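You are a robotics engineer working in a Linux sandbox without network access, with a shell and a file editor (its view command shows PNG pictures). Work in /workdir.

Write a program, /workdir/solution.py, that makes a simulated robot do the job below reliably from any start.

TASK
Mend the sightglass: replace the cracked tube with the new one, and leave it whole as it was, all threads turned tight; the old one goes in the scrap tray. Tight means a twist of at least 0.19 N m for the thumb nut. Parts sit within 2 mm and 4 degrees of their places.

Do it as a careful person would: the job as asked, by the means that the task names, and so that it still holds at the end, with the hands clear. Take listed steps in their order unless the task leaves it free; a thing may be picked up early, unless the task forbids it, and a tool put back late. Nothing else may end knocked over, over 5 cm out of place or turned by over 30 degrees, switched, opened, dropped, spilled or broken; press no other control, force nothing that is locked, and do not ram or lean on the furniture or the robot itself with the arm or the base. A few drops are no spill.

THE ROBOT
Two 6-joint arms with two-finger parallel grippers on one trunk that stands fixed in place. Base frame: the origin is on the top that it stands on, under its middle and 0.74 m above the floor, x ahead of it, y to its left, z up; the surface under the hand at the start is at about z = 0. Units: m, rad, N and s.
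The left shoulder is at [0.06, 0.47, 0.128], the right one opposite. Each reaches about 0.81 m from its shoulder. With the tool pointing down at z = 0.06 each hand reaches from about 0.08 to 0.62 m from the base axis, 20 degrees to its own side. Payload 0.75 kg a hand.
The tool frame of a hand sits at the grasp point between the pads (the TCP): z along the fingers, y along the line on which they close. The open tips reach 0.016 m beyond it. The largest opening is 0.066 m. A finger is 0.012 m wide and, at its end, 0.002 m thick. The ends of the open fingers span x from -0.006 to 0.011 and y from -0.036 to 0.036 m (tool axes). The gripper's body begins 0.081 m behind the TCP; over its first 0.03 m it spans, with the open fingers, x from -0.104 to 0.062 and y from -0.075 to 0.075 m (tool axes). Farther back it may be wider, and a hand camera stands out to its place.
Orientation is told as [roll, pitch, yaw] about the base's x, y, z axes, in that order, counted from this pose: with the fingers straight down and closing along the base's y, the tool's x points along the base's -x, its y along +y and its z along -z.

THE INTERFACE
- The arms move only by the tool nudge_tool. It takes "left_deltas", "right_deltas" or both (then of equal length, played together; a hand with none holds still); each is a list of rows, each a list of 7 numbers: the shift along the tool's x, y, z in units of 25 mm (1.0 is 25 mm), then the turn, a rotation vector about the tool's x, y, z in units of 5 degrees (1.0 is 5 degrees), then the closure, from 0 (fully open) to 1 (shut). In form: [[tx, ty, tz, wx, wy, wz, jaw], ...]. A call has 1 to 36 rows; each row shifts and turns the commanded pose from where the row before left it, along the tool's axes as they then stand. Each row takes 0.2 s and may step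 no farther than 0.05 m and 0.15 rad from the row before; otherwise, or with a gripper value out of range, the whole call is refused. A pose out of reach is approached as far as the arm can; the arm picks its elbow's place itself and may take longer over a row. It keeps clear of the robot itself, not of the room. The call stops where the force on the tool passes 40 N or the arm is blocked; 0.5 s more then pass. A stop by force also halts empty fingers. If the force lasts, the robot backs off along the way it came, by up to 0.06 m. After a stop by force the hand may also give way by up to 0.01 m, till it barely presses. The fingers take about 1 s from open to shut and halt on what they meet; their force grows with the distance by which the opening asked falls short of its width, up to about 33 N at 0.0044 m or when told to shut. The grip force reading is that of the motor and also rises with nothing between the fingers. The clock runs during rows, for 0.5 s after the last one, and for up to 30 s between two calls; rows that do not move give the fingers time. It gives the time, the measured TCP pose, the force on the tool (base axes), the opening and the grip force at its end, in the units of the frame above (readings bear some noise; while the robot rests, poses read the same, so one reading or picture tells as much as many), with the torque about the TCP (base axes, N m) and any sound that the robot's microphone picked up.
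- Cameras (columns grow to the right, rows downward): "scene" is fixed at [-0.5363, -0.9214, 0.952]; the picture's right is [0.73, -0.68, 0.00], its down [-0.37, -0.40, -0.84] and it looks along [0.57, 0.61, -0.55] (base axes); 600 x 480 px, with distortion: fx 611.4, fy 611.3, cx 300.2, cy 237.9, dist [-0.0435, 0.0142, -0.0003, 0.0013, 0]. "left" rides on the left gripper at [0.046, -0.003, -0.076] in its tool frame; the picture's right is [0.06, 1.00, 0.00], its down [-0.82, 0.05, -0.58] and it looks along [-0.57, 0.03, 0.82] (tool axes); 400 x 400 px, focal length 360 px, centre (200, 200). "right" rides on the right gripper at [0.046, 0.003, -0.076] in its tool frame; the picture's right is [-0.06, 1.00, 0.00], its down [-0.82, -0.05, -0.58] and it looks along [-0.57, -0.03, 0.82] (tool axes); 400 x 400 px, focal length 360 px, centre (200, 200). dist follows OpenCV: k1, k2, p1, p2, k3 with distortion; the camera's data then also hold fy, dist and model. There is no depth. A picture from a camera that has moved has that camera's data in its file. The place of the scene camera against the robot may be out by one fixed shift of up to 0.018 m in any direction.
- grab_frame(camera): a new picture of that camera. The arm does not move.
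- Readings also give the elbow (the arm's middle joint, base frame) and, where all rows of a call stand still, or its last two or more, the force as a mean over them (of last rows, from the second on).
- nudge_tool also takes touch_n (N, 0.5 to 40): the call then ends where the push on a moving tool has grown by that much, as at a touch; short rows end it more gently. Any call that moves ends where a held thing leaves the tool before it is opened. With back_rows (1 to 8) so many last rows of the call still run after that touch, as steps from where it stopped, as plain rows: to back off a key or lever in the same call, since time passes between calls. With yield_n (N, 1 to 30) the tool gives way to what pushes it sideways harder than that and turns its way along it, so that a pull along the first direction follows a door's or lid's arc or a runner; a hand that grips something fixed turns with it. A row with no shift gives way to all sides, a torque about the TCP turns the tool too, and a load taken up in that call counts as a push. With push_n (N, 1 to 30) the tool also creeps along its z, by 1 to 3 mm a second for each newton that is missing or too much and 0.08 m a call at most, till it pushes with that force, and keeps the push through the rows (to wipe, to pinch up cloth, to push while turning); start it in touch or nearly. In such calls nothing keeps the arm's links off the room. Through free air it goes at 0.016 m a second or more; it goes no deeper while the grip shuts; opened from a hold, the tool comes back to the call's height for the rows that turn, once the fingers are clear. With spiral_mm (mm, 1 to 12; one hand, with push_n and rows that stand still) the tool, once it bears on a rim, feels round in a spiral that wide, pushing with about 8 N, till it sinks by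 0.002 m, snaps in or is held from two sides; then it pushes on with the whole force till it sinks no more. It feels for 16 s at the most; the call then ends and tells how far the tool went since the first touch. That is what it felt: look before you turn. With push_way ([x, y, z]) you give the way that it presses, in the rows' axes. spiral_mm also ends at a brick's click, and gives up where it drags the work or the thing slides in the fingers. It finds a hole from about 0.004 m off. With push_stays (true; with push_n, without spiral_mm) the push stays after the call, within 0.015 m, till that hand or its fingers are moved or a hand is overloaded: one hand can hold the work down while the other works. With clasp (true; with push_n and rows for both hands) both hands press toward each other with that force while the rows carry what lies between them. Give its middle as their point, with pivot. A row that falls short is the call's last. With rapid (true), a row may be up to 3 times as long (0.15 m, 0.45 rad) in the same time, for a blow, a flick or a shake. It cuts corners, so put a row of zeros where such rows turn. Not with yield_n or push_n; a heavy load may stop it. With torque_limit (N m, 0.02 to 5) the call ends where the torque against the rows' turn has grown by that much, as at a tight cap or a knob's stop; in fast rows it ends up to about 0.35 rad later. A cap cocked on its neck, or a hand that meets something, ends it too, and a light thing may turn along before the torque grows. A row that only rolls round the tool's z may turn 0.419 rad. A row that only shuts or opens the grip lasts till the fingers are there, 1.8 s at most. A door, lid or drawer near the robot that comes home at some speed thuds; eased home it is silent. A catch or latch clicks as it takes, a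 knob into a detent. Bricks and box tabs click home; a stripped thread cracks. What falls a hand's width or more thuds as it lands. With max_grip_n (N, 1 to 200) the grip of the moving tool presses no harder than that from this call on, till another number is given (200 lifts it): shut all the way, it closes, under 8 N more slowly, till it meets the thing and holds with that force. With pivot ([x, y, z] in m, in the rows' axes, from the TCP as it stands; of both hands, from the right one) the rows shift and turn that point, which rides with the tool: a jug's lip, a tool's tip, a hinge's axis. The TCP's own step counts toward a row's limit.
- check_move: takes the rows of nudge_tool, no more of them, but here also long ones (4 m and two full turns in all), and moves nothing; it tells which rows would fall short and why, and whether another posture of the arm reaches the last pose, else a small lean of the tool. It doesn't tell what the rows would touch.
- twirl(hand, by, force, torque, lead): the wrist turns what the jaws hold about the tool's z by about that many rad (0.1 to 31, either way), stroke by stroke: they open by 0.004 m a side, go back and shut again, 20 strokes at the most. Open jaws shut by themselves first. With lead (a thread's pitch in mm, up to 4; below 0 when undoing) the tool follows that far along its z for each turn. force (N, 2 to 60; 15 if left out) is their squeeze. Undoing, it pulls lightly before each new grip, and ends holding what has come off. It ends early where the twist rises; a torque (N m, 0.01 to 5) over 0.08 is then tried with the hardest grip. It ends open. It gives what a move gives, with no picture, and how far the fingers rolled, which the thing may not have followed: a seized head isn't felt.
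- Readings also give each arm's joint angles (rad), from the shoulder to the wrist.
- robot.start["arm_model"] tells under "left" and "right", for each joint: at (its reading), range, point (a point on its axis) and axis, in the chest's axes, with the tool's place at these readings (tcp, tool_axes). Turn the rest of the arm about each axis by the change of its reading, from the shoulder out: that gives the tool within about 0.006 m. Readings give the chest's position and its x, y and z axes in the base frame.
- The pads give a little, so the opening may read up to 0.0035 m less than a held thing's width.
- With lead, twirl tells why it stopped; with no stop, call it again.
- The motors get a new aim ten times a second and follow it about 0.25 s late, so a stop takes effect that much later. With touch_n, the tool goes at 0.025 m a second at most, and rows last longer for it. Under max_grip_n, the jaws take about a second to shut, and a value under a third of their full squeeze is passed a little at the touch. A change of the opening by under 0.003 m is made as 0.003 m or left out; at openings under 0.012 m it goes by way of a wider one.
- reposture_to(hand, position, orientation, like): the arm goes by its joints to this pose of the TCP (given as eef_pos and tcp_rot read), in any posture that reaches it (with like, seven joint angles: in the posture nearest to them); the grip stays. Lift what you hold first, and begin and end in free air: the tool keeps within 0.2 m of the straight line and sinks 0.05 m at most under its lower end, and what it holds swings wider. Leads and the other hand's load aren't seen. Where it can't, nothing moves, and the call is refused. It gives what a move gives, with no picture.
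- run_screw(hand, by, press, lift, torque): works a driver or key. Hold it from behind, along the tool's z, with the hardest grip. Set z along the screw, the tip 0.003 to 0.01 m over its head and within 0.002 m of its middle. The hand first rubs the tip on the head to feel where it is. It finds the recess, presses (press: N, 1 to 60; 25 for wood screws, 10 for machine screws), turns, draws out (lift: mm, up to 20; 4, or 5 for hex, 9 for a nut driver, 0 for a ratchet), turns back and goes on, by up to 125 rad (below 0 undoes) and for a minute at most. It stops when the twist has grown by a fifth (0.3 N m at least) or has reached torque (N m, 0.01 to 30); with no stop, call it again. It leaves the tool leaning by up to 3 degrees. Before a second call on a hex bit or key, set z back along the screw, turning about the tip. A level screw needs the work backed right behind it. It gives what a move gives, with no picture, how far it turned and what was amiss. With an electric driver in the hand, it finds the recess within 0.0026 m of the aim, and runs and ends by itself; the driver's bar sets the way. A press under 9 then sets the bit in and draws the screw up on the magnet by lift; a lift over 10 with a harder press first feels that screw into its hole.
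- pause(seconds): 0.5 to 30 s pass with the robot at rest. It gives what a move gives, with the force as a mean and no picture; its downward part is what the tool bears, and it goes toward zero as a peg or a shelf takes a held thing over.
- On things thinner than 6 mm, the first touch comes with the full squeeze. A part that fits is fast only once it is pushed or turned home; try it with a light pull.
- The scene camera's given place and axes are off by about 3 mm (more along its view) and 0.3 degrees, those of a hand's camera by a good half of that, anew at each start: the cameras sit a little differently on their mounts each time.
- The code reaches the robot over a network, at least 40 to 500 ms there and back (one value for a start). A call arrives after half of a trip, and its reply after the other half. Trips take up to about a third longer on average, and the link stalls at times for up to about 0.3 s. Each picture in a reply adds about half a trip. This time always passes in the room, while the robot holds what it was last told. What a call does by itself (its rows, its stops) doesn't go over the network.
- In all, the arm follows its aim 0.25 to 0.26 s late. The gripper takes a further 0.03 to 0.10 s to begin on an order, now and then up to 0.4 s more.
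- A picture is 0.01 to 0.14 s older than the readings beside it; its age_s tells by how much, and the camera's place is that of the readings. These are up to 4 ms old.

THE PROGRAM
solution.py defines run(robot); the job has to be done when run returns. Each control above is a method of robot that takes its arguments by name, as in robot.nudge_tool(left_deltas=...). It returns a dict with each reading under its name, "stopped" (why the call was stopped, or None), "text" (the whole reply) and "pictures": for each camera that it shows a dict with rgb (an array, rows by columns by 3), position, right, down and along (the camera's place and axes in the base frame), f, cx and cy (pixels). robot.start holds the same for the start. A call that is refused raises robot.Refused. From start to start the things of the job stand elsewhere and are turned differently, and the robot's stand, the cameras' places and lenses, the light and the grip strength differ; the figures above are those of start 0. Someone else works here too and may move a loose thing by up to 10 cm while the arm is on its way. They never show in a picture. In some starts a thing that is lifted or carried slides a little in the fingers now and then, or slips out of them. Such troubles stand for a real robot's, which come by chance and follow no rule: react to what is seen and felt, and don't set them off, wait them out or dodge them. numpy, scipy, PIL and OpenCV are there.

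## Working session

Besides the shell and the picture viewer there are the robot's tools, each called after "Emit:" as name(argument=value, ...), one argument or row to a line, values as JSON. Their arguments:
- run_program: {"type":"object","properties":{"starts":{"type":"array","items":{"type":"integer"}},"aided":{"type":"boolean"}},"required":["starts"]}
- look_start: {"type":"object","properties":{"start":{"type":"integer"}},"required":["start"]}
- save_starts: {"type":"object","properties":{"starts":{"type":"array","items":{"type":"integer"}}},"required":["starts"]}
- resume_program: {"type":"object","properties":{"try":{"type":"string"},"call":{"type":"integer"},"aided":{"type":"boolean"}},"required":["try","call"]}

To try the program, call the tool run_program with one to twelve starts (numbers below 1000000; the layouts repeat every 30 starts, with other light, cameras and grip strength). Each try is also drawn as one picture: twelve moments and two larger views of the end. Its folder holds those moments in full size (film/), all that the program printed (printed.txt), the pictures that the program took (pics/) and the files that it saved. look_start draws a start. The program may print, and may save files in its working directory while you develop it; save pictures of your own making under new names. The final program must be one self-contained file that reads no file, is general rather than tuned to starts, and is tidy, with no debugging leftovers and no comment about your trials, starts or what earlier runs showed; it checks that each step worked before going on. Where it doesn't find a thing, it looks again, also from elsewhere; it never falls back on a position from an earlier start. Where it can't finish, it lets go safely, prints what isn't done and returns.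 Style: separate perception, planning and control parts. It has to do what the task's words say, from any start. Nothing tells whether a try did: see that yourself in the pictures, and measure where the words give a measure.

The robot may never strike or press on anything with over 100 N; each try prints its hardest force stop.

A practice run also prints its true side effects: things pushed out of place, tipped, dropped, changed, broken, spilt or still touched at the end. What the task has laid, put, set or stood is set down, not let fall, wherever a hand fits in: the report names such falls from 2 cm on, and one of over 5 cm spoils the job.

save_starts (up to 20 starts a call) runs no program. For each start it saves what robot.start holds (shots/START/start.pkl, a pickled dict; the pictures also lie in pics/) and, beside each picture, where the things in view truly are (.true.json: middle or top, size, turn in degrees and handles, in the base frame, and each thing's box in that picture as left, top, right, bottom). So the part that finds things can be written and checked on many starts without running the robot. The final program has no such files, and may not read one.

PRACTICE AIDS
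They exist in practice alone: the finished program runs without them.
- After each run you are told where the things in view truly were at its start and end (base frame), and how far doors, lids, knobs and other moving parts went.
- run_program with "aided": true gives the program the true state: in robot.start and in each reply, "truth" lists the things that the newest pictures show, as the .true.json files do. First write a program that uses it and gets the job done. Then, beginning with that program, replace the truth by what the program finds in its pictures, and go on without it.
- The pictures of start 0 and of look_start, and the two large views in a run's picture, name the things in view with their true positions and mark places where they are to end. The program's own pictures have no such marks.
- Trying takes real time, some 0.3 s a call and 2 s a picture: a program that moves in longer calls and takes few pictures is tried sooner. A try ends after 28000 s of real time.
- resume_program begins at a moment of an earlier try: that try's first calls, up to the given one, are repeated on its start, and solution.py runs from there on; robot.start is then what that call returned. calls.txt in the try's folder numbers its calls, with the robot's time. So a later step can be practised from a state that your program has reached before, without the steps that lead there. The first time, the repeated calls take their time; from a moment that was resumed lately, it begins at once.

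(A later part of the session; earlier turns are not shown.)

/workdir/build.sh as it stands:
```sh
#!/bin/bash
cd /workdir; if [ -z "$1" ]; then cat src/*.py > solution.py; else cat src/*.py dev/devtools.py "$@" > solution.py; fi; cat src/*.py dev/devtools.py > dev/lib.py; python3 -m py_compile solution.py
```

```bash
cd /workdir && cat src/50_arm.py src/60_skills.py
```

```text
# --------------------------------------------------------------------------------------
# Control: the arm's kinematics, its calibration and friction-aware motion
# --------------------------------------------------------------------------------------

class Dropped(Exception):
    """The hand has lost what it held."""


class Chain:
    """Nominal kinematics of one arm, from the robot's own description."""

    def __init__(self, model, chest):
        self.used = [k for k, axis in enumerate(model["axis"]) if np.linalg.norm(axis) > 0.5]
        axes = np.array(model["axis"])[self.used]
        self.axes = axes / np.linalg.norm(axes, axis=1)[:, None]
        self.points = np.array(model["point"])[self.used] + chest
        self.home = np.array(model["at"])[self.used]
        self.low, self.high = np.array(model["range"])[self.used].T
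        self.tool = pose(np.add(model["tcp"], chest), orthonormal(model["tool_axes"]).T)
        self.swing_sense, self.roll_sense = np.sign(self.axes[[0, 5], 2])

    def frames(self, q):
        T, axes, points = np.eye(4), [], []
        for axis, point, angle in zip(self.axes, self.points, q - self.home):
            axes.append(T[:3, :3] @ axis)
            points.append(apply(T, point))
            R = rot(axis * angle)
            T = T @ pose(point - R @ point, R)
        return T @ self.tool, np.array(axes), np.array(points)

    def forward(self, q):
        return self.frames(q)[0]

    def solve(self, goal, q, forward=None):
        """Joint angles near q that put the tool at goal, or None."""
        for _ in range(40):
            T, axes, points = self.frames(q)
            miss = gap(forward(q) if forward else T, goal)
            if np.abs(miss).max() < 1e-5:
                return q if np.all((q > self.low) & (q < self.high)) else None
            J = np.c_[np.cross(axes, T[:3, 3] - points), axes].T
            step = J.T @ np.linalg.solve(J @ J.T + 1e-6 * np.eye(6), miss)
            q = q + step * min(1.0, 0.4 / np.abs(step).max())
        return None


class Calibration:
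    """Where the camera truly is at given joint readings, learnt from views of the stand.

    The unknowns are an offset for each joint, the sag of shoulder and elbow under their
    load, the camera's seat on the hand, and the place of the stand.
    """

    PRIOR = np.r_[np.array([1.2, 0.8, 0.8, 2.5, 2.5, 3.5]) * DEG, 0.02, 0.02,
                  [1.0 * MM] * 3, [0.2 * DEG] * 3, 0.012, 0.012, 1.5 * DEG]
    SCATTER = spread(0.35 * MM, 0.1 * DEG)

    def __init__(self, chain, mount):
        self.chain, self.mount = chain, mount
        self.restart(np.eye(4))

    def restart(self, stand):
        self.stand_guess = np.r_[stand[:2, 3], heading(stand)]
        self.anchor = None
        self.x = np.zeros(len(self.PRIOR))
        self.sightings = []

    def own_camera(self, q, x):
        v = x * self.PRIOR
        points = self.chain.frames(q)[2]
        levers = np.linalg.norm(points[4, :2] - points[1:3, :2], axis=1) - (0.37, 0.3)
        offsets = v[:6] + np.r_[0, v[6:8] * levers, 0, 0, 0]
        return self.chain.forward(q + offsets) @ displaced(self.mount, v[8:14])

    def camera(self, q):
        """The camera's pose; with an anchor, in the frame in which the stand is there."""
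        T = self.own_camera(q, self.x)
        return T if self.anchor is None else self.anchor @ inverse(self.own_stand(self.x)) @ T

    def roll_offset(self):
        return self.x[5] * self.PRIOR[5]

    def tool(self, q):
        return self.camera(q) @ inverse(self.mount)

    def own_stand(self, x):
        place = self.stand_guess + (x * self.PRIOR)[14:]
        return upright(place[0], place[1], 0, place[2])

    def stand(self):
        return self.own_stand(self.x) if self.anchor is None else self.anchor

    def add(self, q, view):
        """Take in a view whose pose was fitted to the stand."""
        stand = self.stand()
        turn = np.kron(np.eye(2), stand[:3, :3])
        covariance = np.linalg.inv(turn.T @ view.information @ turn + np.eye(6))
        weight = np.linalg.inv(np.linalg.cholesky(covariance + np.diag(self.SCATTER ** 2)))
        self.sightings.append((q, inverse(stand) @ view.T, weight))
        trust = np.ones(len(self.sightings))
        for _ in range(3):
            self.x = least_squares(lambda x: np.r_[x, (self.misses(x) * trust[:, None]).ravel()],
                                   self.x, rounds=1)[0]
            trust = (1 + (self.misses(self.x) ** 2).sum(1) / 20) ** -0.5

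    def misses(self, x):
        back = inverse(self.own_stand(x))
        return np.array([weight @ gap(seen, back @ self.own_camera(q, x))
                         for q, seen, weight in self.sightings])


class Hand:
    """One arm with its gripper and camera, commanded in true poses.

    A joint stands still until its aim leads it by the width of its friction band, so the
    aims that are sent lead each joint by that much in the way that it has to go.
    """

    BAND = np.array([2.5, 17.0, 6.5, 2.5, 4.5, 4.0]) * MM
    SLACK = np.array([0.6, 1.5, 1.0, 2.0, 2.0, 3.0]) * MM
    SAG = np.array([0.0, 8.0, 0.0, 0.0, 0.0, 0.0]) * MM
    STIFFNESS = np.array([80.0, 85.0, 130.0, 15.0, 35.0, 10.0])
    DRAG = 4.0
    TORQUE_BIAS = np.array([0.0, 0.4, 0.15, 0.0, 0.0, 0.0])

    def __init__(self, robot, side):
        self.robot, self.side = robot, side
        start = robot.start
        self.chain = Chain(start["arm_model"][side], np.array(start["chest position"]))
        self.jaw = 0.0
        self.note(start)
        self.lead = np.zeros(6)
        self.pressing = False
        self.load = None
        picture = start["pictures"][side]
        self.given_mount = inverse(self.read_pose()) @ camera_pose(picture)
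        self.calibration = Calibration(self.chain, self.given_mount)

    # ---- readings

    def note(self, reply):
        self.reply = reply
        q = np.array(self.reading("joint angles"))[self.chain.used]
        finer = self.chain.solve(self.read_pose(), q)
        self.q = finer if finer is not None and np.abs(finer - q).max() < 0.02 else q
        return reply

    def reading(self, name):
        return self.reply[f"{self.side}_{name}"]

    def read_pose(self):
        R = Rotation.from_euler("xyz", self.reading("tcp_rot")).as_matrix()
        return pose(self.reading("eef_pos"), R @ FINGERS_DOWN)

    @property
    def T(self):
        return self.calibration.tool(self.q)

    @property
    def opening(self):
        return self.reading("width")

    def hull(self):
        """Points on the hand and on what it holds, in tool axes."""
        points = hand_hull(self.opening)
        return np.r_[points, apply(self.load.hold, self.load.shape.hull())] if self.load else points

    def felt_lead(self):
        """How far each joint's aim leads it, judged by the motors' torque."""
        _, axes, points = self.chain.frames(self.q)
        force = self.reply.get(f"{self.side}_mean force", self.reading("contact_force"))
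        torque = np.r_[np.cross(axes[:3], points[4] - points[:3]) @ force,
                       axes[3:] @ self.reading("ft_torque")]
        return (self.TORQUE_BIAS - torque) / self.STIFFNESS

    # ---- pictures

    def picture(self):
        return self.robot.grab_frame(camera=self.side)["pictures"][self.side]

    def view(self, picture=None, spread=None):
        view = View(picture or self.picture(), self.calibration.camera(self.q), spread)
        view.mask_fingers(self.T, self.opening)
        if self.load:
            self.load.T = self.T @ self.load.hold
        return view

    def find_mount(self, picture):
        """Learn the camera's seat on the hand from the fingers in a picture."""
        view = View(picture, self.given_mount, spread(1.6 * MM, 0.17 * DEG))
        fingers = [Body(fingers_shape(self.opening), np.eye(4))]
        align_roughly(view, fingers, view, 30, scales=(0.94, 0.97, 1.0, 1.03, 1.06))
        fit([view], fingers, anchors={view: self.given_mount})
        self.calibration.mount = view.T
        return fingers[0].support

    # ---- motion

    def joints_for(self, goal, q=None):
        return self.chain.solve(goal, self.q if q is None else q, self.calibration.tool)

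    def aim(self, q, lead):
        return self.chain.forward(q + lead - self.SAG)

    def rows(self, aims):
        rows = []
        for a, b in zip(aims, aims[1:]):
            step = inverse(a) @ b
            rows.append([*(step[:3, 3] / 0.025).tolist(),
                         *(rotvec(step[:3, :3]) / (5 * DEG)).tolist(), float(self.jaw)])
        return rows

    def send(self, rows, **options):
        """Play rows; False if they were stopped or fell short."""
        reply = self.note(self.robot.nudge_tool(**{f"{self.side}_deltas": rows}, **options))
        done = not reply["stopped"] and "out of reach" not in reply["text"]
        if not done:
            self.lead, self.pressing = self.felt_lead(), False
        if self.load and (self.opening < self.load.width / 3 or "left the tool" in reply["text"]):
            self.load = None
            raise Dropped
        return done

    def still(self, count):
        return [[0, 0, 0, 0, 0, 0, self.jaw]] * count

    def follow(self, path, rest=0, **options):
        """Go through joint positions, one for each row; False if the move was stopped."""
        q, lead = self.q, self.lead if self.pressing else np.clip(self.lead, -self.BAND, self.BAND)
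        self.pressing = False
        needed = np.abs(np.array(path) - q).max(0) > self.SLACK
        aims = [self.aim(q, lead)]
        for target in path:
            lead = np.where(needed, np.sign(target - q) * self.BAND, lead - (target - q))
            q = target
            aims.append(self.aim(q, lead))
        rows = self.rows(aims) + self.still(rest)
        for k in range(0, len(rows), 36):
            if not self.send(rows[k:k + 36], **options):
                return False
        self.lead = lead + q - self.q
        return True

    def bearing(self, T):
        return np.arctan2(*(T[:2, 3] - self.chain.points[0, :2])[::-1])

    def radius(self, T):
        return np.linalg.norm(T[:2, 3] - self.chain.points[0, :2])

    def roll_at(self, T):
        """How far the last joint has turned the hand at T, about the vertical."""
        offset = self.chain.roll_sense * self.calibration.roll_offset()
        return wrapped(heading(T) - self.bearing(T) - offset)

    def stations(self, start, goal, step, turn):
        """Poses from start to goal, round the arm's base and the way that the wrist can turn."""
        base = self.chain.points[0] * (1, 1, 0)
        swing = wrapped(self.bearing(goal) - self.bearing(start))
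        spin = self.roll_at(goal) - self.roll_at(start)
        swung = pose(base, rot((0, 0, -swing))) @ pose(-base) @ goal
        way = gap(start, displaced(swung, np.r_[0, 0, 0, 0, 0, -spin]))
        length = np.hypot(np.linalg.norm(way[:3]), swing * self.radius(start))
        n = int(np.ceil(max(length / step, np.hypot(spin + swing, np.linalg.norm(way[3:])) / turn, 1)))
        return [pose(base, rot((0, 0, swing * f))) @ pose(-base)
                @ displaced(displaced(start, way * f), np.r_[0, 0, 0, 0, 0, spin * f])
                for f in np.arange(1, n + 1) / n]

    def drawn_in(self, T, radius):
        """T, brought toward the arm's base till it is no farther out than radius."""
        return pose(min(0, radius - self.radius(T)) * direction(self.bearing(T))) @ T

    def path(self, goals, step=0.025):
        """Joint positions, one for each row, that lead through the goals; None if out of reach."""
        start, q, path = self.T, self.q, []
        for goal in goals:
            for T in self.stations(start, goal, step, 0.131):
                q = self.joints_for(T, q)
                if q is None:
                    return None
                path.append(q)
            start = goal
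        return path

    def through(self, goals, step=0.025, **options):
        path = self.path(goals, step)
        if path is None:
            raise Unreachable(f"the {self.side} hand cannot reach that far")
        return self.follow(path, **options)

    def move(self, goal, step=0.025, **options):
        return self.through([goal], step, **options)

    def reaches(self, T):
        """Whether the tool can stand at T with some room to spare in every joint."""
        chain = self.chain
        q = self.joints_for(T, np.r_[chain.swing_sense * self.bearing(T), 0.0, 1.5, 0.0, 1.64,
                                     chain.roll_sense * self.roll_at(T)])
        return q is not None and np.all(np.minimum(q - chain.low, chain.high - q) > 0.2)

    def objections(self, path):
        """What the robot has against a path: it will not let the arm meet the robot itself."""
        path = path[::-len(path) // 35][::-1]
        aims = [self.aim(self.q, self.lead)] + [self.aim(q, 0) for q in path]
        try:
            text = self.robot.check_move(**{f"{self.side}_deltas": self.rows(aims)})["text"]
        except self.robot.Refused:
            return True
        return "short" in text

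    def keeps_clear(self, T, margin):
        """Whether the tool can go down to T, and by margin beyond, without meeting the robot."""
        above = [self.drawn_in(at_height(end, max(0.2, T[2, 3])), 0.28) for end in (self.T, T)]
        beyond = raised(self.drawn_in(T, self.radius(T) - margin / 2), -margin)
        path = self.path([*above, at_height(T, above[1][2, 3]), T, beyond], 0.05)
        return path is not None and not self.objections(path)

    def relax(self):
        """Take the aim back to where the arm is, so that it presses on nothing."""
        lead = self.lead if self.pressing else np.clip(self.lead, -self.BAND, self.BAND)
        self.lead, self.pressing = np.zeros(6), False
        self.send(self.rows([self.aim(self.q, lead), self.aim(self.q, self.lead)]))

    def roll(self, angle, step=0.415, rest=0, **options):
        """Turn the last joint to angle; False if the turn was stopped."""
        by = angle - self.q[5]
        n = int(np.ceil(abs(by) / step))
        rows = [[0, 0, 0, 0, 0, float(-by / n / (5 * DEG)), self.jaw]] * n
        return self.send(self.still(1) + rows + self.still(rest), **options)

    def descend(self, goal, within=0.6 * MM):
        """Come down on goal in stages, so that the joints keep their way while they correct.

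        False if something is in the way.
        """
        stages = [raised(goal, height * MM) for height in (14, 7, 3)]
        for stage in [T for T in stages if T[2, 3] < self.T[2, 3] - MM] + [goal]:
            if not self.move(stage, step=0.008, rest=3) or self.push() > 12:
                return False
        for _ in range(5):
            miss = gap(self.T, goal)
            level = abs(miss[2]) < 1.2 * MM
            if level and np.linalg.norm(miss[:2]) < within:
                break
            if not self.move(at_height(goal, self.T[2, 3]) if level else goal, rest=3) or self.push() > 12:
< truncated lines 347-438 >
...else:
                align_roughly(view, bodies, view, 20)
            fit([view], bodies, 5.0, {view: expected})
            if support(bodies) > SURE:
                calibration.add(hand.q, view)
            if len(calibration.sightings) == enough:
                break
        return len(calibration.sightings) > enough / 2

    def sight(self, glass, loose=(), picture=None):
        """Fit the glass to a picture; gives the shift from the bench's frame to the hand's.

        The parts named as loose may sit a little off their seats, and are moved to fit.
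        """
        view = self.hand.view(picture, spread(0.7 * MM, 0.15 * DEG))
        expected, bodies = view.T, glass.bodies()
        for part in loose:
            part.spread = spread((1.5 * MM, 1.5 * MM, 1.0 * MM), (0.5 * DEG, 0.5 * DEG, 0))
        fit([view], bodies, 5.0, screens=[self.hand.load] if self.hand.load else [])
        for part in loose:
            part.spread = None
        return expected @ inverse(view.T)

    def sees_seated(self, glass, part):
        """Whether a picture shows the part where it belongs."""
        part.T = home = glass.home(part)
        self.sight(glass, [part])
        miss, part.T = gap(home, part.T), home
        return part.support > 0.4 and np.linalg.norm(miss[:3]) < 3 * MM

    def see_hold(self):
        """Find how the load sits in the fingers; gives the picture."""
        hand, part = self.hand, self.hand.load
        picture = hand.picture()
        view = View(picture, hand.calibration.mount)
        view.mask_fingers(np.eye(4), hand.opening)
        part.hold = find_hold(view, part)
        return picture

    def locate(self, part, view, centre, reach):
        """Look in a view for a part that stands on the table within reach of centre."""
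        places = self.bench.free_places(part, centre, reach, 2 * MM)
        found = find_standing([view], part.shape, places, self.bench.without(part))
        if not found or found[0].support < SURE:
            return False
        turn = heading(part.T) - heading(found[0].T)
        part.T = found[0].T @ upright(0, 0, 0, turn - wrapped(turn, THIRDS[1]))
        return True

    def look_at(self, place, height):
        """A view of a place on the table, or None if the hand cannot get one."""
        self.hand.jaw = 0.0
        try:
            self.travel(vantage(self.bench, self.hand, place, height))
        except Unreachable:
            return None
        return self.hand.view()

    def roam(self, centre, height=0.22, step=0.12):
        """Views of the table with the places that they show, ever farther from centre."""
        places = grid(centre * (1, 1, 0), 4 * step, step)
        for place in sorted(places, key=lambda place: np.linalg.norm(place - centre)):
            if 0.1 < self.hand.radius(pose(place)) < 0.6 and abs(place[0] - 0.12) < 0.32:
                view = self.look_at(place, height)
                if view:
                    yield view, place

    def seek(self, part):
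        for view, place in self.roam(part.T[:3, 3]):
            if self.locate(part, view, place, 0.14):
                return
        raise Unfinished(f"the {part.name} is not to be found")

    def trace(self, glass, part):
        """Note where a part that slipped from the fingers has gone: to a seat or the table."""
        hand = self.hand
        lost = hand.T @ part.hold
        hand.grip(part.opening)
        hand.move(raised(hand.T, 0.02), step=0.007)
        part.T = upright(*lost[:2, 3], 0, heading(lost))
        seat = glass.seat(part)
        if np.linalg.norm(gap(lost, seat)[:2]) > 0.06 or self.hand.side == "right":
            return
        hand.jaw = 0.0
        self.travel(raised(self.grip_at_seat(glass, part, glass.rod_yaws, seat), 0.06))
        view = hand.view()
        body = Body(part.shape, seat, spread(3 * MM, (4 * DEG, 4 * DEG, 0)))
        fit([view], [body], 8.0, screens=glass.bodies())
        if body.support > SURE:
            part.T = body.T
            glass.add(part)

    # ---- taking and putting

    def grasp(self, part, grip):
        """Come down on a part and shut the jaws; False if they do not hold it."""
        hand = self.hand
        hand.grip(part.opening)
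        if not hand.descend(grip) or abs(hand.grip(0) - part.width) > 3 * MM:
            hand.grip(part.opening)
            hand.move(raised(hand.T, 0.05), step=0.01)
            return False
        part.hold = inverse(hand.T) @ part.T
        part.hold[1, 3] -= apply(part.hold, (0, 0, part.height - FINGER_TIP))[1] + part.offset[1]
        hand.load = part
        return True

    def take_from_table(self, part):
        hand = self.hand
        for _ in range(8):
            grip = self.best_of(part, table_grips(part))
            hand.jaw = 0.0
            self.travel(grip @ pose((0, 0, -max(0.07, CARRYING_HEIGHT + FINGER_TIP - grip[2, 3]))))
            before = part.T
            if not self.locate(part, hand.view(), before[:3, 3], 0.11):
                self.seek(part)
                continue
            step = gap(before, part.T) * (1, 1, 1, 0, 0, part.shape is FLANGE)
            grip = displaced(before, step) @ inverse(before) @ grip
            if np.linalg.norm(step[:3]) < 0.01 and self.grasp(part, grip):
                hand.move(raised(hand.T, 0.015), step=0.005)
                return
        raise Unfinished(f"the {part.name} could not be taken")

    def draw_out(self, height):
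        """Lift the load straight up, as long as it comes easily."""
        hand, start = self.hand, self.hand.T
        for z in np.arange(3, height / MM + 3, 3.5) * MM:
            hand.move(raised(start, z), rest=2)
            if hand.push() < -20:
                hand.pressing = True
                hand.relax()
                return False
        return True

    def grip_in_glass(self, glass, part, yaws):
        hand = self.hand
        for _ in range(3):
            grip = self.grip_at_seat(glass, part, yaws, part.T)
            hand.jaw = 0.0
            self.travel(raised(grip, 0.06))
            shift = self.sight(glass, [part])
            part.T = shift @ part.T
            if self.grasp(part, part.grip_pose(heading(grip))):
                glass.remove(part)
                return
        raise Unfinished(f"the {part.name} could not be gripped")

    def take_from_glass(self, glass, part, yaws, depth):
        """Lift a part off the glass, where it is held by depth of overlap."""
        for _ in range(3):
            self.grip_in_glass(glass, part, yaws)
            if self.draw_out(depth):
                return
            self.hand.press(raised(self.hand.T, -depth), 5)
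            self.release()
            glass.add(part)
        raise Unfinished(f"the {part.name} does not come off")

    def rock_out(self):
        """Tip the held tube over the edge of its foot, so that its seal lets go, and lift it."""
        hand = self.hand
        hand.press(raised(hand.T, -6 * MM), 7)
        start, edge = hand.T, pose((-0.022, 0, hand.load.height))
        for angle in (3, 6, 9):
            tipped = start @ edge @ pose(axes=rot((0, angle * DEG, 0))) @ inverse(edge)
            hand.move(raised(tipped, -2 * MM), rest=2)
            hand.pressing = True
            hand.press(raised(tipped, -6 * MM), 10)
        hand.relax()
        self.draw_out(0.014)
        hand.through([raised(start, 0.026), raised(start, 0.045)], step=0.005, rest=2)

    def take_tube_out(self, glass, tube):
        """Lift a tube out of the glass and leave the lower seal behind."""
        yaws = glass.rod_yaws[:1]
        for _ in range(8):
            self.grip_in_glass(glass, tube, yaws)
            self.rock_out()
            if not seal_clings(self.hand.view(self.see_hold()), tube):
                return
            self.insert(glass, yaws)
            self.release()
            tube.T = glass.seat(tube)
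            glass.add(tube)
        raise Unfinished(f"the lower seal clings to the {tube.name}")

    def release(self):
        hand, part = self.hand, self.hand.load
        hand.relax()
        part.T, hand.load = hand.T @ part.hold, None
        hand.grip(part.opening)
        hand.move(raised(hand.T, 0.035), step=0.007)

    def hover(self, spot, ignored=()):
        """Bring the load over a spot; gives the tool's pose for standing it there, and a view."""
        part = self.hand.load
        goal = self.best_of(part, [part.held_pose(yaw, spot) for yaw in ANY_YAW], ignored, T=spot)
        self.travel(raised(goal, 0.055))
        view = self.hand.view(self.see_hold())
        return part.held_pose(heading(goal), spot), view

    def set_down(self, goal):
        """Lower the load till it stands, and let go; False if it does not come to stand at goal."""
        hand, part = self.hand, self.hand.load
        for height in (0.032, 0.005):
            rests = not hand.descend(raised(goal, height), 2 * MM)
            if rests:
                break
        if not (rests or hand.press(raised(goal, -0.012), 4)) or hand.T[2, 3] > goal[2, 3] + 0.016:
            hand.move(raised(goal, 0.055), step=0.007)
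            return False
        self.release()
        part.T = upright(*part.T[:2, 3], (goal @ part.hold)[2, 3], heading(part.T))
        return True

    def insert(self, glass, yaws):
        """Put the load into its seat in the glass; gives the tool's pose for that."""
        hand, part = self.hand, self.hand.load
        depth, above, force, within = self.SEATINGS[part.shape]
        loose = [glass.tube] if part.shape is UPPER_SEAL else []
        grip = self.grip_at_seat(glass, part, yaws, glass.seat(part))
        self.travel(raised(grip, depth + above))
        for nudge in self.NUDGES:
            seat = self.sight(glass, loose, self.see_hold()) @ glass.seat(part)
            seat[:2, 3] += nudge * 1.3 * MM
            yaw = heading(grip)
            if part.shape is FLANGE:
                yaw += wrapped(part.same_turn(seat) - yaw, THIRDS[1])
            goal = part.held_pose(yaw, seat)
            if hand.descend(raised(goal, depth + 3 * MM)):
                hand.press(raised(goal, -3 * MM), force)
            if hand.T[2, 3] < goal[2, 3] + within:
                return goal
            hand.move(raised(goal, depth + 0.012), step=0.004, rest=2)
        raise Unfinished(f"the {part.name} does not go into its seat")

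    def press_seal_home(self, glass):
        """Push the upper seal down on the tube with both fingertips."""
        hand, seal = self.hand, glass.upper_seal
        yaw = heading(self.grip_at_seat(glass, glass.tube, glass.rod_yaws, glass.tube.T))
        goal = pointing_down(apply(glass.home(seal), (0, 0, 0.011 + FINGER_TIP)), yaw)
        hand.grip(0.04)
        self.travel(raised(goal, 0.025))
        goal = self.sight(glass, [seal]) @ goal
        if hand.descend(raised(goal, 0.008), within=MM):
            hand.press(raised(goal, -2 * MM), 6)
        hand.move(raised(goal, 0.03), step=0.007)

    # ---- threads

    def centre_on(self, nut):
        """Bring the tool over a nut; never too low, where the fingers would meet the flange."""
        hand = self.hand
        for _ in range(4):
            goal = pointing_down(nut.T[:3, 3] + (0, 0, self.NUT_GRIP), heading(hand.T))
            miss = gap(goal, hand.T)[:3] / MM
            if np.hypot(*miss[:2]) < 1.3 and -1.3 < miss[2] < 2.2 and tilt(hand.T) < DEG:
                return
            hand.move(goal, rest=2)
            hand.relax()
        if hand.T[2, 3] < goal[2, 3] - 1.3 * MM:
            hand.move(raised(goal, 3 * MM), rest=2)
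            hand.relax()

    def stroke(self, nut, start, by, **options):
        """Let go of a nut, roll back to start, grip it and turn it; gives the turns made."""
        hand = self.hand
        hand.jaw = 1 - nut.opening / JAW_TRAVEL
        if hand.T[2, 3] < nut.T[2, 3] + self.NUT_GRIP - 1.3 * MM:
            self.centre_on(nut)
        hand.roll(start)
        self.centre_on(nut)
        hand.jaw, before = 1.0, hand.q[5]
        hand.roll(np.clip(before + by, -self.STROKE, self.STROKE), **options)
        turns = (hand.q[5] - before) / TURN if abs(hand.opening - nut.width) < 3 * MM else 0.0
        nut.T = at_height(nut.T, min(nut.T[2, 3] + turns * PITCH, THREAD_START))
        return turns

    def reach_nut(self, glass, nut, roll):
        """Bring the open fingers round a nut on its rod."""
        hand = self.hand
        nut.T, yaw = glass.home(nut), hand.bearing(nut.T) + roll
        hand.jaw = 1 - nut.opening / JAW_TRAVEL
        self.travel(pointing_down(nut.T[:3, 3] + (0, 0, self.NUT_GRIP + 0.03), yaw))
        nut.T = upright(*apply(self.sight(glass), nut.T[:3, 3]))
        hand.descend(pointing_down(nut.T[:3, 3] + (0, 0, self.NUT_GRIP), yaw), within=MM)
        hand.relax()

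    def unscrew(self, glass, nut):
        hand, turns = self.hand, 0.0
        self.reach_nut(glass, nut, 0.0)
        for _ in range(12):
            turns += self.stroke(nut, -self.STROKE, TURN)
            if turns > 6.2:
                nut.hold = inverse(hand.T) @ nut.T
                if self.draw_out(ROD_TOP - THREAD_START + 3 * MM):
                    hand.load = nut
                    glass.remove(nut)
                    return
        raise Unfinished("a thumb nut does not come off")

    def screw_on(self, glass):
        """Set the held nut on its rod and spin it down to just above the flange."""
        hand, nut, turns = self.hand, self.hand.load, 5.6
        nut.T = self.insert(glass, ANY_YAW) @ nut.hold
        hand.load = None
        hand.relax()
        while turns > 0.03:
            turns += self.stroke(nut, self.STROKE, -turns * TURN, torque_limit=0.25)
            if hand.reply["stopped"] or abs(hand.opening - nut.width) > 3 * MM:
                break
        self.leave_nut(nut)

    def feels_tight(self):
        """Turn a gripped nut on in small steps, as long as it resists; True once it is tight."""
        hand, felt = self.hand, []
        for _ in range(14):
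            hand.send([[0, 0, 0, 0, 0, 0.025 / (5 * DEG), 1.0]] + hand.still(1))
            felt.append(hand.reading("ft_torque")[2])
            if len(felt) > 2 and not 0.13 < np.mean(felt[-2:]) < self.TIGHT:
                break
        return np.mean(felt[-2:]) >= self.TIGHT

    def tighten(self, glass, nut, angle):
        """Give a nut at most this much more of a turn; True if it was tight already."""
        hand = self.hand
        self.reach_nut(glass, nut, angle / 2)
        hand.grip(0)
        start = hand.q[5]
        tight = self.feels_tight()
        if not tight and not hand.roll(start - angle, 0.1, torque_limit=0.2):
            tight = self.feels_tight()
        turned = start - hand.q[5]
        self.leave_nut(nut)
        return tight and turned < 15 * DEG

    def leave_nut(self, nut):
        hand = self.hand
        hand.send([[0, 0, 0, 0, 0, -0.03 / (5 * DEG), 1.0]])
        hand.grip(nut.opening)
        hand.move(raised(hand.T, 0.03), step=0.007)
```

```bash
cd /workdir && cat src/70_job.py; cat dev/trace.py; cat dev/devtools.py
```

```text
# --------------------------------------------------------------------------------------
# The job
# --------------------------------------------------------------------------------------

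class Job:
    """The left hand takes the glass apart and rebuilds it; the right one scraps the old tube."""

    # Looks at the glass: turn of the hand, its height, and how far back it stands.
    NEAR_LOOKS = [(0.6, 0.29, 0.05), (1.4, 0.25, 0.035), (0.6, 0.22, 0.02), (-0.3, 0.27, 0.045),
                  (-1.2, 0.24, 0.03), (0.0, 0.215, 0.015), (1.0, 0.27, 0.06), (-0.7, 0.25, 0.05)]
    FAR_LOOKS = [(0.0, 0.28, 0.14), (0.5, 0.24, 0.12), (-0.5, 0.24, 0.12), (0.0, 0.2, 0.11),
                 (0.9, 0.24, 0.11), (0.25, 0.26, 0.19), (-0.25, 0.22, 0.18), (-0.9, 0.24, 0.11)]

    def __init__(self, robot):
        self.robot = robot
        hands = Hand(robot, "left"), Hand(robot, "right")
        self.bench = Bench(hands)
        self.left, self.right = (Worker(hand, self.bench) for hand in hands)
        self.glass = self.old_tube = self.new_tube = self.tray = None
        self.spots = {}

    def steps(self):
        return [self.find_glass, self.survey_bench, self.take_nuts_off, self.take_flange_off,
                self.take_seal_off, self.take_tube_out, self.put_tube_in, self.put_seal_on,
                self.put_flange_on, self.put_nuts_on, self.tighten_nuts, self.scrap_tube]

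    # ---- finding things

    def scene(self):
        """A view from the fixed camera, brought into line with the glass once that is known."""
        view = View(self.robot.grab_frame(camera="scene")["pictures"]["scene"],
                    spread=spread(0.012, 0.3 * DEG))
        if self.glass:
            expected, bodies = view.T, self.glass.bodies()
            align_roughly(view, bodies, view, 25)
            fit([view], bodies, 2.0, {view: expected})
        view.spread = None
        return view

    def overviews(self, bearings=(-125, -70, -15), radius=0.13):
        """Views of the table from high above the left arm's base."""
        hand = self.left.hand
        for bearing in np.array(bearings) * DEG:
            place = hand.chain.points[0] * (1, 1, 0) + radius * direction(bearing) + (0, 0, 0.31)
            self.left.travel(pointing_down(place, bearing))
            yield hand.view()

    def first_views(self):
        yield self.scene()
        self.left.withdraw()
        yield self.scene()
        yield from self.overviews((-70, -100, -45), 0.22)

    def find_glass(self):
        for worker in (self.left, self.right):
            worker.hand.find_mount(self.robot.start["pictures"][worker.hand.side])
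        if self.right.hand.T[1, 3] > -0.35:
            self.right.withdraw()
        calibration = self.left.hand.calibration
        for view in self.first_views():
            for guess in glass_guesses(view):
                if self.left.calibrate(guess, OLD_TUBE, self.NEAR_LOOKS, 6):
                    calibration.anchor = calibration.stand()
                    self.glass = Glass(calibration.anchor)
                    self.old_tube = self.glass.tube
                    self.bench.things += self.glass.bodies()
                    return
                calibration.restart(guess)
        raise Unfinished("the sight glass is not to be found")

    def survey_bench(self):
        bench, left = self.bench, self.left
        scenes, views = [self.scene()], list(self.overviews())
        scenes.append(self.scene())
        for find in (find_leaflet, find_tray):
            found = find([scenes[-1], *views], bench.things)
            found = found or find([self.scene(), *self.overviews((-40, -90), 0.2)], bench.things)
            bench.things += [found] if found else []
        bell = find_bell([*views, *scenes], bench.things)
        bench.things += [bell] if bell else []
        self.tray = next((thing for thing in bench.things if thing.shape is TRAY), None)
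        middle = np.array([0.15, 0.25, 0])
        self.new_tube = tube = Part("new tube", NEW_TUBE, pose(middle))
        places = bench.free_places(tube, middle, (0.3, 0.35), 0.003)
        for guess in find_standing(views, NEW_TUBE, places, bench.things)[:1]:
            tube.T = guess.T if guess.support > 0.4 else tube.T
        left.seek(tube)
        bench.things.append(tube)
        bench.bare_within = bare_table(scenes + views, bench.things, self.glass.stand.T[:3, 3])
        self.plan_parking()

    # ---- moving parts

    def free_spot(self, hand, part):
        """A place on the table for a part; the right hand has to reach the old tube there."""
        stand = self.glass.stand
        if part is self.old_tube:
            return parking_spot(self.bench, hand, self.right.hand, part, (self.tray or stand).T[:3, 3])
        near = hand.chain.points[0] + 0.25 * direction(hand.bearing(stand.T))
        return parking_spot(self.bench, hand, hand, part, near)

    def plan_parking(self):
        """Choose places for the parts that come off, the most demanding first."""
        glass, things = self.glass, self.bench.things
        for part in (glass.tube, glass.flange, glass.upper_seal, *glass.nuts):
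            self.spots[part] = self.free_spot(self.left.hand, part)
            things.append(Body(part.shape, self.spots[part]))
        del things[-len(self.spots):]

    def fetch(self, worker, part):
        glass = self.glass
        if part not in glass.seated:
            worker.take_from_table(part)
        elif part.shape is NUT:
            worker.unscrew(glass, part)
        elif part.shape is FLANGE:
            worker.take_from_glass(glass, part, glass.rod_yaws, 0.021)
        elif part.shape is UPPER_SEAL:
            worker.take_from_glass(glass, part, ANY_YAW, 0.01)
        else:
            worker.take_tube_out(glass, part)

    def transfer(self, worker, part, put):
        """Fetch a part and put it somewhere; begin again if it slips away or is held aslant."""
        for _ in range(6):
            try:
                self.fetch(worker, part)
                if part.shape is OLD_TUBE or tilt(part.hold) < 10 * DEG:
                    return put()
                self.put_on_table(worker)
            except Dropped:
                worker.trace(self.glass, part)
        raise Unfinished(f"the {part.name} keeps slipping from the fingers")

    def put_on_table(self, worker):
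        """Stand what a hand holds on its planned place, or else on any that is free."""
        bench, part = self.bench, worker.hand.load
        spot = self.spots.pop(part, None)
        for _ in range(5):
            if spot is None or bench.clearance(apply(spot, part.shape.hull()), part) < 0.012:
                spot = self.free_spot(worker.hand, part)
            with suppress(Unreachable):
                if worker.set_down(worker.hover(spot)[0]):
                    return
            bench.rule_out(spot)
            spot = None
        raise Unfinished(f"the {part.name} cannot be put down")

    def park(self, part):
        """Take a part out of the glass and stand it on the table."""
        self.transfer(self.left, part, lambda: self.put_on_table(self.left))

    def fit_in(self, part, yaws=ANY_YAW):
        """Put a part where it belongs in the glass; if it does not sit there, take it out again."""
        glass, left = self.glass, self.left

        def put():
            if part.shape is NUT:
                return left.screw_on(glass)
            left.insert(glass, yaws)
            left.release()

        for _ in range(3):
            self.transfer(left, part, put)
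            glass.add(part)
            if part.shape is UPPER_SEAL and part.T[2, 3] > glass.home(part)[2, 3] + 2.5 * MM:
                left.press_seal_home(glass)
            if left.sees_seated(glass, part):
                return
        raise Unfinished(f"the {part.name} does not sit right")

    # ---- the steps

    def take_nuts_off(self):
        for nut in self.glass.nuts:
            self.park(nut)

    def take_flange_off(self):
        self.park(self.glass.flange)

    def take_seal_off(self):
        self.park(self.glass.upper_seal)

    def take_tube_out(self):
        self.park(self.old_tube)

    def put_tube_in(self):
        self.glass.tube = self.new_tube
        self.fit_in(self.new_tube, self.glass.rod_yaws)

    def put_seal_on(self):
        self.fit_in(self.glass.upper_seal)

    def put_flange_on(self):
        self.fit_in(self.glass.flange, self.glass.rod_yaws)

    def put_nuts_on(self):
        for nut in self.glass.nuts:
            self.fit_in(nut)

    def tighten_nuts(self):
        glass, left = self.glass, self.left
        for _ in range(10):
            if all([left.tighten(glass, nut, 120 * DEG) for nut in glass.nuts]):
                left.withdraw()
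                return
        raise Unfinished("the thumb nuts do not come tight")

    def find_tray_again(self):
        """Look for the tray with the right hand's camera."""
        bench = self.bench
        centre = self.tray.T[:3, 3] if self.tray else self.old_tube.T[:3, 3] - (0, 0.15, 0)
        bench.things = bench.without(self.tray)
        for view, _ in self.right.roam(centre, 0.26, 0.15):
            self.tray = find_tray([view], bench.things)
            if self.tray:
                bench.things.append(self.tray)
                return
        raise Unfinished("the scrap tray is not to be found")

    def put_in_tray(self):
        """Stand the held tube in the tray, or beside it if the tray is no longer where it was."""
        right, tube = self.right, self.old_tube
        goal, view = right.hover(raised(self.tray.T, TRAY_FLOOR), [self.tray])
        tray = Body(TRAY, self.tray.T, spread((4 * MM, 4 * MM, MM), (0, 0, 2 * DEG)))
        view.mask(tube)
        fit([view], [tray], 8.0)
        if tray.support > 0.4 and right.set_down(goal):
            return
        self.put_on_table(right)

    def scrap_tube(self):
        glass, right, tube = self.glass, self.right, self.old_tube
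        if not right.calibrate(glass.stand.T, NEW_TUBE, self.FAR_LOOKS, 4):
            raise Unfinished("the right hand does not find the sight glass")
        right.hand.calibration.anchor = glass.stand.T
        for _ in range(4):
            self.find_tray_again()
            if np.all(np.abs((inverse(self.tray.T) @ tube.T)[:2, 3]) < 0.04):
                right.withdraw()
                return
            self.transfer(right, tube, self.put_in_tray)
        raise Unfinished("the cracked tube is not in the scrap tray")

    # ---- giving up

    def let_go(self):
        """Stand what the hands still hold on the table, and take the hands away."""
        for worker in (self.left, self.right):
            hand = worker.hand
            with suppress(Unfinished, Dropped, self.robot.Refused):
                if hand.load:
                    self.put_on_table(worker)
                elif hand.jaw == 1:
                    hand.grip(JAW_TRAVEL / 2)
                worker.withdraw()


def run(robot):
    job = Job(robot)
    steps = job.steps()
    try:
        while steps:
            steps[0]()
            steps.pop(0)
        print("The sight glass is mended and the cracked tube is in the scrap tray.")
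    except (Unfinished, robot.Refused) as reason:
        print(f"Stopped: {reason}.")
        print("Not done:", ", ".join(step.__name__.replace("_", " ") for step in steps))
        job.let_go()

# ---- tracing wrappers (dev only)
_fit=fit; _nfit=[0]; SAVE=True
def fit(views,bodies,blur=4.0,anchors=None,screens=()):
    before={i:(anchors or {}).get(i,i.T) for i in [*views,*bodies] if i.spread is not None}
    _fit(views,bodies,blur,anchors,screens)
    if _log is None: return
    import inspect
    say('  fit',inspect.stack()[1].function,' '.join('%s:%.2f/%d'%(getattr(b,'name','b')[:7].replace(' ','_'),b.support,b.points) for b in bodies if b.points),*[('view' if isinstance(i,View) else 'body')+str(gap(T,i.T)*np.r_[[1e3]*3,[1/DEG]*3]) for i,T in before.items()])
    if SAVE:
        _nfit[0]+=1; os.makedirs('fits',exist_ok=True)
        im=cv2.resize(views[0].rgb,None,fx=1.25,fy=1.25,interpolation=cv2.INTER_CUBIC); im=(255*(im/255.)**0.7).astype(np.uint8)
        for b in bodies:
            o=Outline(views[0],b,[*bodies,*screens])
            if not len(o.own): continue
            o.search(5)
            for u,k in zip(o.pixels,o.match(1.0)[1]): cv2.circle(im,tuple(np.round((u+.5)*1.25-.5).astype(int).tolist()),1,(0,255,0) if k>.5 else (255,0,0),-1)
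        cv2.putText(im,'%d %s'%(_log.n,inspect.stack()[1].function),(5,15),0,0.5,(255,255,0))
        cv2.imwrite('fits/%04d_%03d.jpg'%(_log.n,_nfit[0]),im[...,::-1])
_send=Hand.send
def _traced_send(self,rows,**o):
    ok=_send(self,rows,**o); r=self.reply
    e=[x for x in extra(r) if x.strip() and not x.startswith(('stopped in row','stops so far'))]
    if e or (r['stopped'] and 'torque grew' not in r['stopped']): say('  !!',r['stopped'] or '',e)
    return ok
Hand.send=_traced_send
def _wrap(cls,name,fmt=None):
    f=getattr(cls,name)
    def g(self,*a,**k):
        r=f(self,*a,**k)
        if _log is not None:
            h=self if isinstance(self,Hand) else self.hand
            part=[x.name for x in a if isinstance(x,Part)]
            goal=[x for x in a if isinstance(x,np.ndarray) and x.shape==(4,4)]
            say(name,part or '', r if isinstance(r,(bool,float,np.bool_)) else '','t%.0f'%h.reply['t'],'p',h.T[:3,3]*1e3,'yaw%.0f'%(heading(h.T)/DEG),('miss %s'%(gap(goal[0],h.T)*np.r_[[1e3]*3,[1/DEG]*3])) if goal and cls is Hand else '','w%.1f'%(h.opening*1e3),'Fz%.0f'%h.reading('contact_force')[2],'Tz%.2f'%h.reading('ft_torque')[2],tr(h.load or (a[0] if a and isinstance(a[0],Part) else None),h))
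        return r
    setattr(cls,name,g)
def tr(part,h):
    if part is None or not _log.truth: return ''
    c=(h.T@part.hold if h.load is part else part.T)[:3,3]; nm=part.name.replace('upper ','rubber ').replace('lower ','rubber ')
    L=[t for t in _log.truth if t['name']==nm and 'centre' in t]
    if not L: return ''
    t=min(L,key=lambda t:np.linalg.norm(t['centre']-c)); return 'TRUE %s foot %s tilt %s'%(t['centre'][:2],t['foot_top_z'][0],t['tilt'])
for n in ('descend','press'): _wrap(Hand,n)
for n in ('grasp','draw_out','release','screw_on','press_seal_home','tighten','unscrew','locate','insert','set_down'): _wrap(Worker,n)
def drive(robot,resume=None,until=99):
    global _log
    robot=_log=Log(robot)
    if resume: job,k0=restore(robot,*resume)
    else: job,k0=Job(robot),0
    for k,step in enumerate(job.steps()):
        if k0<=k<=until:
            say('=====',step.__name__)
            try: step()
            except Exception as e:
                import traceback; say('FAILED',repr(e),' < '.join('%s:%d'%(f.name,f.lineno) for f in traceback.extract_tb(e.__traceback__)[::-1] if f.name not in('g','_traced_send'))); return job
            checkpoint(robot,(job,k+1),step.__name__)
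    return job

_fh=find_hold
def find_hold(view,part):
    T=_fh(view,part); g=gap(part.hold,T)*np.r_[[1e3]*3,[1/DEG]*3]
    say('  hold',part.name,g,'NOTE slid' if abs(g[:3]).max()>4 or abs(g[3:5]).max()>3 else ''); return T
_fl=find_large
def find_large(views,shape,*a):
    b=_fl(views,shape,*a); say('  large',shape is TRAY,b and (round(b.support,2),b.T[:2,3],round(heading(b.T)/DEG)),'' if b and b.support>.55 else 'NOTE weak'); return b
_sc=seal_clings
def seal_clings(view,tube):
    c=_sc(view,tube)
    if c: say('NOTE cling')
    return c
_tr=Worker.trace
def _trace(self,glass,part):
    say('NOTE dropped',part.name,(self.hand.T@part.hold)[:3,3]*1e3,[(t['centre'],t['tilt']) for t in _log.truth or [] if t['name'][-4:]==part.name[-4:]]); _tr(self,glass,part); say('NOTE traced',part.T[:3,3]*1e3,part in glass.seated)
Worker.trace=_trace
_ro=Bench.rule_out
def _rule(self,spot): say('  ruled out',spot[:2,3]); _ro(self,spot)
Bench.rule_out=_rule
_sk=Worker.seek
def _seek(self,part):
    b=part.T[:3,3]; _sk(self,part); say('NOTE' if np.linalg.norm(b-part.T[:3,3])>.02 else '','seek',part.name,b*1e3,part.T[:3,3]*1e3)
Worker.seek=_seek
_ft=Worker.feels_tight
def _feels(self):
    r=_ft(self); say('   felt',r,self.hand.reading('ft_torque')[2]); return r
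Worker.feels_tight=_feels

_ss=Worker.sees_seated
def _sees(self,glass,part):
    r=_ss(self,glass,part); say('' if r else 'NOTE','seated',part.name,r,'%.2f'%part.support,tr(part,self.hand)); return r
Worker.sees_seated=_sees


# ---------------- dev tools ----------------
import pickle, json, sys, os, time
np.set_printoptions(precision=2, suppress=True, linewidth=220)
class Log:
    def __init__(s,robot,replay=None):
        s._r=robot; s.start=robot.start; s.Refused=robot.Refused; s.n=0; s.t=0; s.old=[]
        if replay:
            L=readlog('/workdir/runs/'+replay[0]); s.start=L[0][2]; s.old=L[1:replay[1]+1]
        s.truth=s.start.get('truth')
        s._f=open('log.pkl','wb'); s.note('start',{},s.start)
    def note(s,name,k,r):
        pickle.dump((name,k,r),s._f); s._f.flush()
    def __getattr__(s,name):
        def f(**k):
            if s.n<len(s.old):
                n0,k0,r=s.old[s.n]
                if n0!=name: raise RuntimeError('replay differs at %d: %s %s'%(s.n+1,n0,name))
            else:
                try: r=getattr(s._r,name)(**k)
                except s.Refused as e: r=dict(refused=str(e))
            s.n+=1; s.note(name,k,r)
            if 'refused' in r: raise s.Refused(r['refused'])
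            s.truth=r.get('truth',s.truth); s.t=r.get('t',s.t); return r
        return f
def readlog(d):
    f=open(d+'/log.pkl','rb'); o=[]
    while True:
        try: o.append(pickle.load(f))
        except EOFError: return o
_out=None; _log=None
def say(*a):
    global _out
    if _out is None: _out=open('say.txt','w')
    print('[%s]'%(_log.n if _log else ''),*a,file=_out,flush=True)
def extra(r): return [l for l in r['text'].split('\n') if not l.startswith(('left_','right_','t:','chest','left joints','right joints'))]
def show(h,tag='',goal=None):
    r=h.reply; T=h.T
    say(tag,'t',r['t'],'p',T[:3,3]*1e3,'yaw %.1f tilt %.1f'%(heading(T)/DEG,tilt(T)/DEG),'' if goal is None else 'miss %s'%(gap(goal,T)*np.r_[[1e3]*3,[1/DEG]*3]),'w',h.opening,'g',h.reading('grasp_force'),'F',h.reading('contact_force'),'T',h.reading('ft_torque'),r['stopped'] or '',extra(r) or '')
def truths(log,names=('nut','flange','seal','tube')):
    return '; '.join('%s %s y%s t%s'%(t['name'],t['centre'],t['yaw'],t['tilt']) for t in log.truth if any(n in t['name'] for n in names) and 'centre' in t)
def overlay(view,bodies,sc=1.5):
    im=cv2.resize(view.rgb,None,fx=sc,fy=sc,interpolation=cv2.INTER_CUBIC); im=(255*(im/255.)**0.7).astype(np.uint8)
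    for b in bodies:
        o=Outline(view,b,bodies)
        if not len(o.own): continue
        o.search(5); w=o.match(1.0)[1]
        for u,k in zip(o.pixels,w): cv2.circle(im,tuple(np.round((u+.5)*sc-.5).astype(int).tolist()),1,(0,255,0) if k>.5 else (255,0,0),-1)
    return im
def save(ims,path,cols=3):
    h=max(i.shape[0] for i in ims);w=max(i.shape[1] for i in ims); W=np.zeros((h*((len(ims)+cols-1)//cols),w*min(cols,len(ims)),3),np.uint8)
    for k,i in enumerate(ims): W[k//cols*h:k//cols*h+i.shape[0],k%cols*w:k%cols*w+i.shape[1]]=i
    cv2.imwrite(path,W[...,::-1])
class _P(pickle.Pickler):
    def persistent_id(s,o):
        if isinstance(o,Log): return ('robot',)
        if isinstance(o,type) and globals().get(o.__name__) is o and o.__module__==Log.__module__: return ('g',o.__name__)
        if isinstance(o,(Shape,)) or type(o).__name__=='Kind':
            for n,v in list(globals().items()):
                if v is o: return ('g',n)
class _U(pickle.Unpickler):
    def persistent_load(s,p): return s.robot if p[0]=='robot' else globals()[p[1]]
def checkpoint(robot,state,tag=''):
    _P(open('ck_%d.pkl'%robot.n,'wb')).dump((robot.start,state)); say('CHECKPOINT',robot.n,tag)
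def restore(robot,run,n):
    u=_U(open('/workdir/runs/%s/ck_%d.pkl'%(run,n),'rb')); u.robot=robot; start,state=u.load()
    if robot is not None: robot.start=start; robot.n=n
    return state
```

```bash
cd /workdir && sed -n 335,368p src/50_arm.py; sed -n 1,75p src/60_skills.py; echo 'def run(robot): drive(robot)' > /tmp/r.py; ./build.sh dev/trace.py /tmp/r.py; df -h . | tail -1
```

```text
        False if something is in the way.
        """
        stages = [raised(goal, height * MM) for height in (14, 7, 3)]
        for stage in [T for T in stages if T[2, 3] < self.T[2, 3] - MM] + [goal]:
            if not self.move(stage, step=0.008, rest=3) or self.push() > 12:
                return False
        for _ in range(5):
            miss = gap(self.T, goal)
            level = abs(miss[2]) < 1.2 * MM
            if level and np.linalg.norm(miss[:2]) < within:
                break
            if not self.move(at_height(goal, self.T[2, 3]) if level else goal, rest=3) or self.push() > 12:
                return False
        return True

    def push(self):
        """The force with which the hand bears down, once it has been moving down."""
        return self.reply.get(f"{self.side}_mean force", self.reading("contact_force"))[2] - self.DRAG

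    def press(self, goal, force, step=1.5 * MM):
        """Go down in short steps till the hand bears force (True) or is at goal (False)."""
        z = self.T[2, 3]
        while self.T[2, 3] > goal[2, 3] and z > goal[2, 3] - 8 * MM:
            z -= step
            self.move(at_height(goal, z), rest=2)
            self.pressing = True
            if self.push() > force:
                return True
        return False

    def grip(self, opening, **options):
        self.jaw = float(np.clip(1 - opening / JAW_TRAVEL, 0, 1))
        self.send([[0, 0, 0, 0, 0, 0, self.jaw]] * 2, **options)
        return self.opening


# --------------------------------------------------------------------------------------
# Control: what a hand can do with the parts
# --------------------------------------------------------------------------------------

class Worker:
    """A hand at the bench."""

    STROKE = 2.85
    NUT_GRIP = 0.043
    TIGHT = 0.36
    NUDGES = np.array([(0, 0), (0, 0), (1, 0), (-1, 0), (0, 1), (0, -1),
                       (1, 1), (-1, -1), (1, -1), (-1, 1)])

    # How deep a part sinks into its seat, how far above that the hand stops to look,
    # the force that presses the part home, and how near home it then has to be.
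    SEATINGS = {OLD_TUBE: (0.012, 0.030, 10, 0.0025), NEW_TUBE: (0.008, 0.040, 10, 0.0025),
                UPPER_SEAL: (0.008, 0.025, 5, 0.0055), FLANGE: (0.019, 0.012, 5, 0.0025),
                NUT: (0.008, 0.012, 9, 0.004)}

    def __init__(self, hand, bench):
        self.hand, self.bench = hand, bench

    # ---- getting about

    def travel(self, goal):
        hand = self.hand
        for _ in range(3):
            paths = (hand.path(way) for way in routes(self.bench, hand, goal))
            path = next((path for path in paths if path and not hand.objections(path)), None)
            if path is None:
                break
            if hand.follow(path, rest=2):
                return
        raise Unreachable(f"the {hand.side} hand finds no way")

    def withdraw(self):
        self.travel(pointing_down(self.hand.chain.points[0] * (1, 1, 0) + (0.17, 0, 0.33), 0))

    def best_of(self, part, poses, ignored=(), rise=CARRYING_HEIGHT, T=None):
        """The best of these poses for a hand round a part; the flange keeps its heading."""
        known = part.shape is FLANGE and part.hold is not None
        return best_pose(self.bench, self.hand, poses, hand_hull(part.opening), [part, *ignored], rise,
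                         part.same_turn(part.T if T is None else T) if known else None)

    def grip_at_seat(self, glass, part, yaws, seat):
        poses = [part.grip_pose(yaw, seat) for yaw in yaws]
        return self.best_of(part, poses, [glass.tube, glass.upper_seal, glass.flange], 0.06, seat)

    # ---- looking

    def calibrate(self, stand, tube, looks, enough):
        """Look at the glass from several sides, to learn where the hand truly is."""
        hand = self.hand
        calibration = hand.calibration
        calibration.restart(stand)
        for turn, z, back in looks:
            stand, first = calibration.stand(), not calibration.sightings
            yaw = hand.bearing(stand) + turn
            try:
                self.travel(pointing_down(stand[:3, 3] + (0, 0, z) - back * direction(yaw), yaw))
            except Unreachable:
                continue
            view = hand.view(spread=spread(0.015, 4 * DEG) if first else spread(0.004, 1.5 * DEG))
            bodies, expected = Glass(stand, tube).bodies(), view.T
            if first:
                scales, rolls = np.linspace(0.88, 1.12, 7), np.linspace(-0.12, 0.12, 7)
                align_roughly(view, bodies, view, 90, scales, rolls)
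            else:
                align_roughly(view, bodies, view, 20)
            fit([view], bodies, 5.0, {view: expected})
            if support(bodies) > SURE:
                calibration.add(hand.q, view)
            if len(calibration.sightings) == enough:
/dev/vda        252G  6.3G   75G   8% /
```

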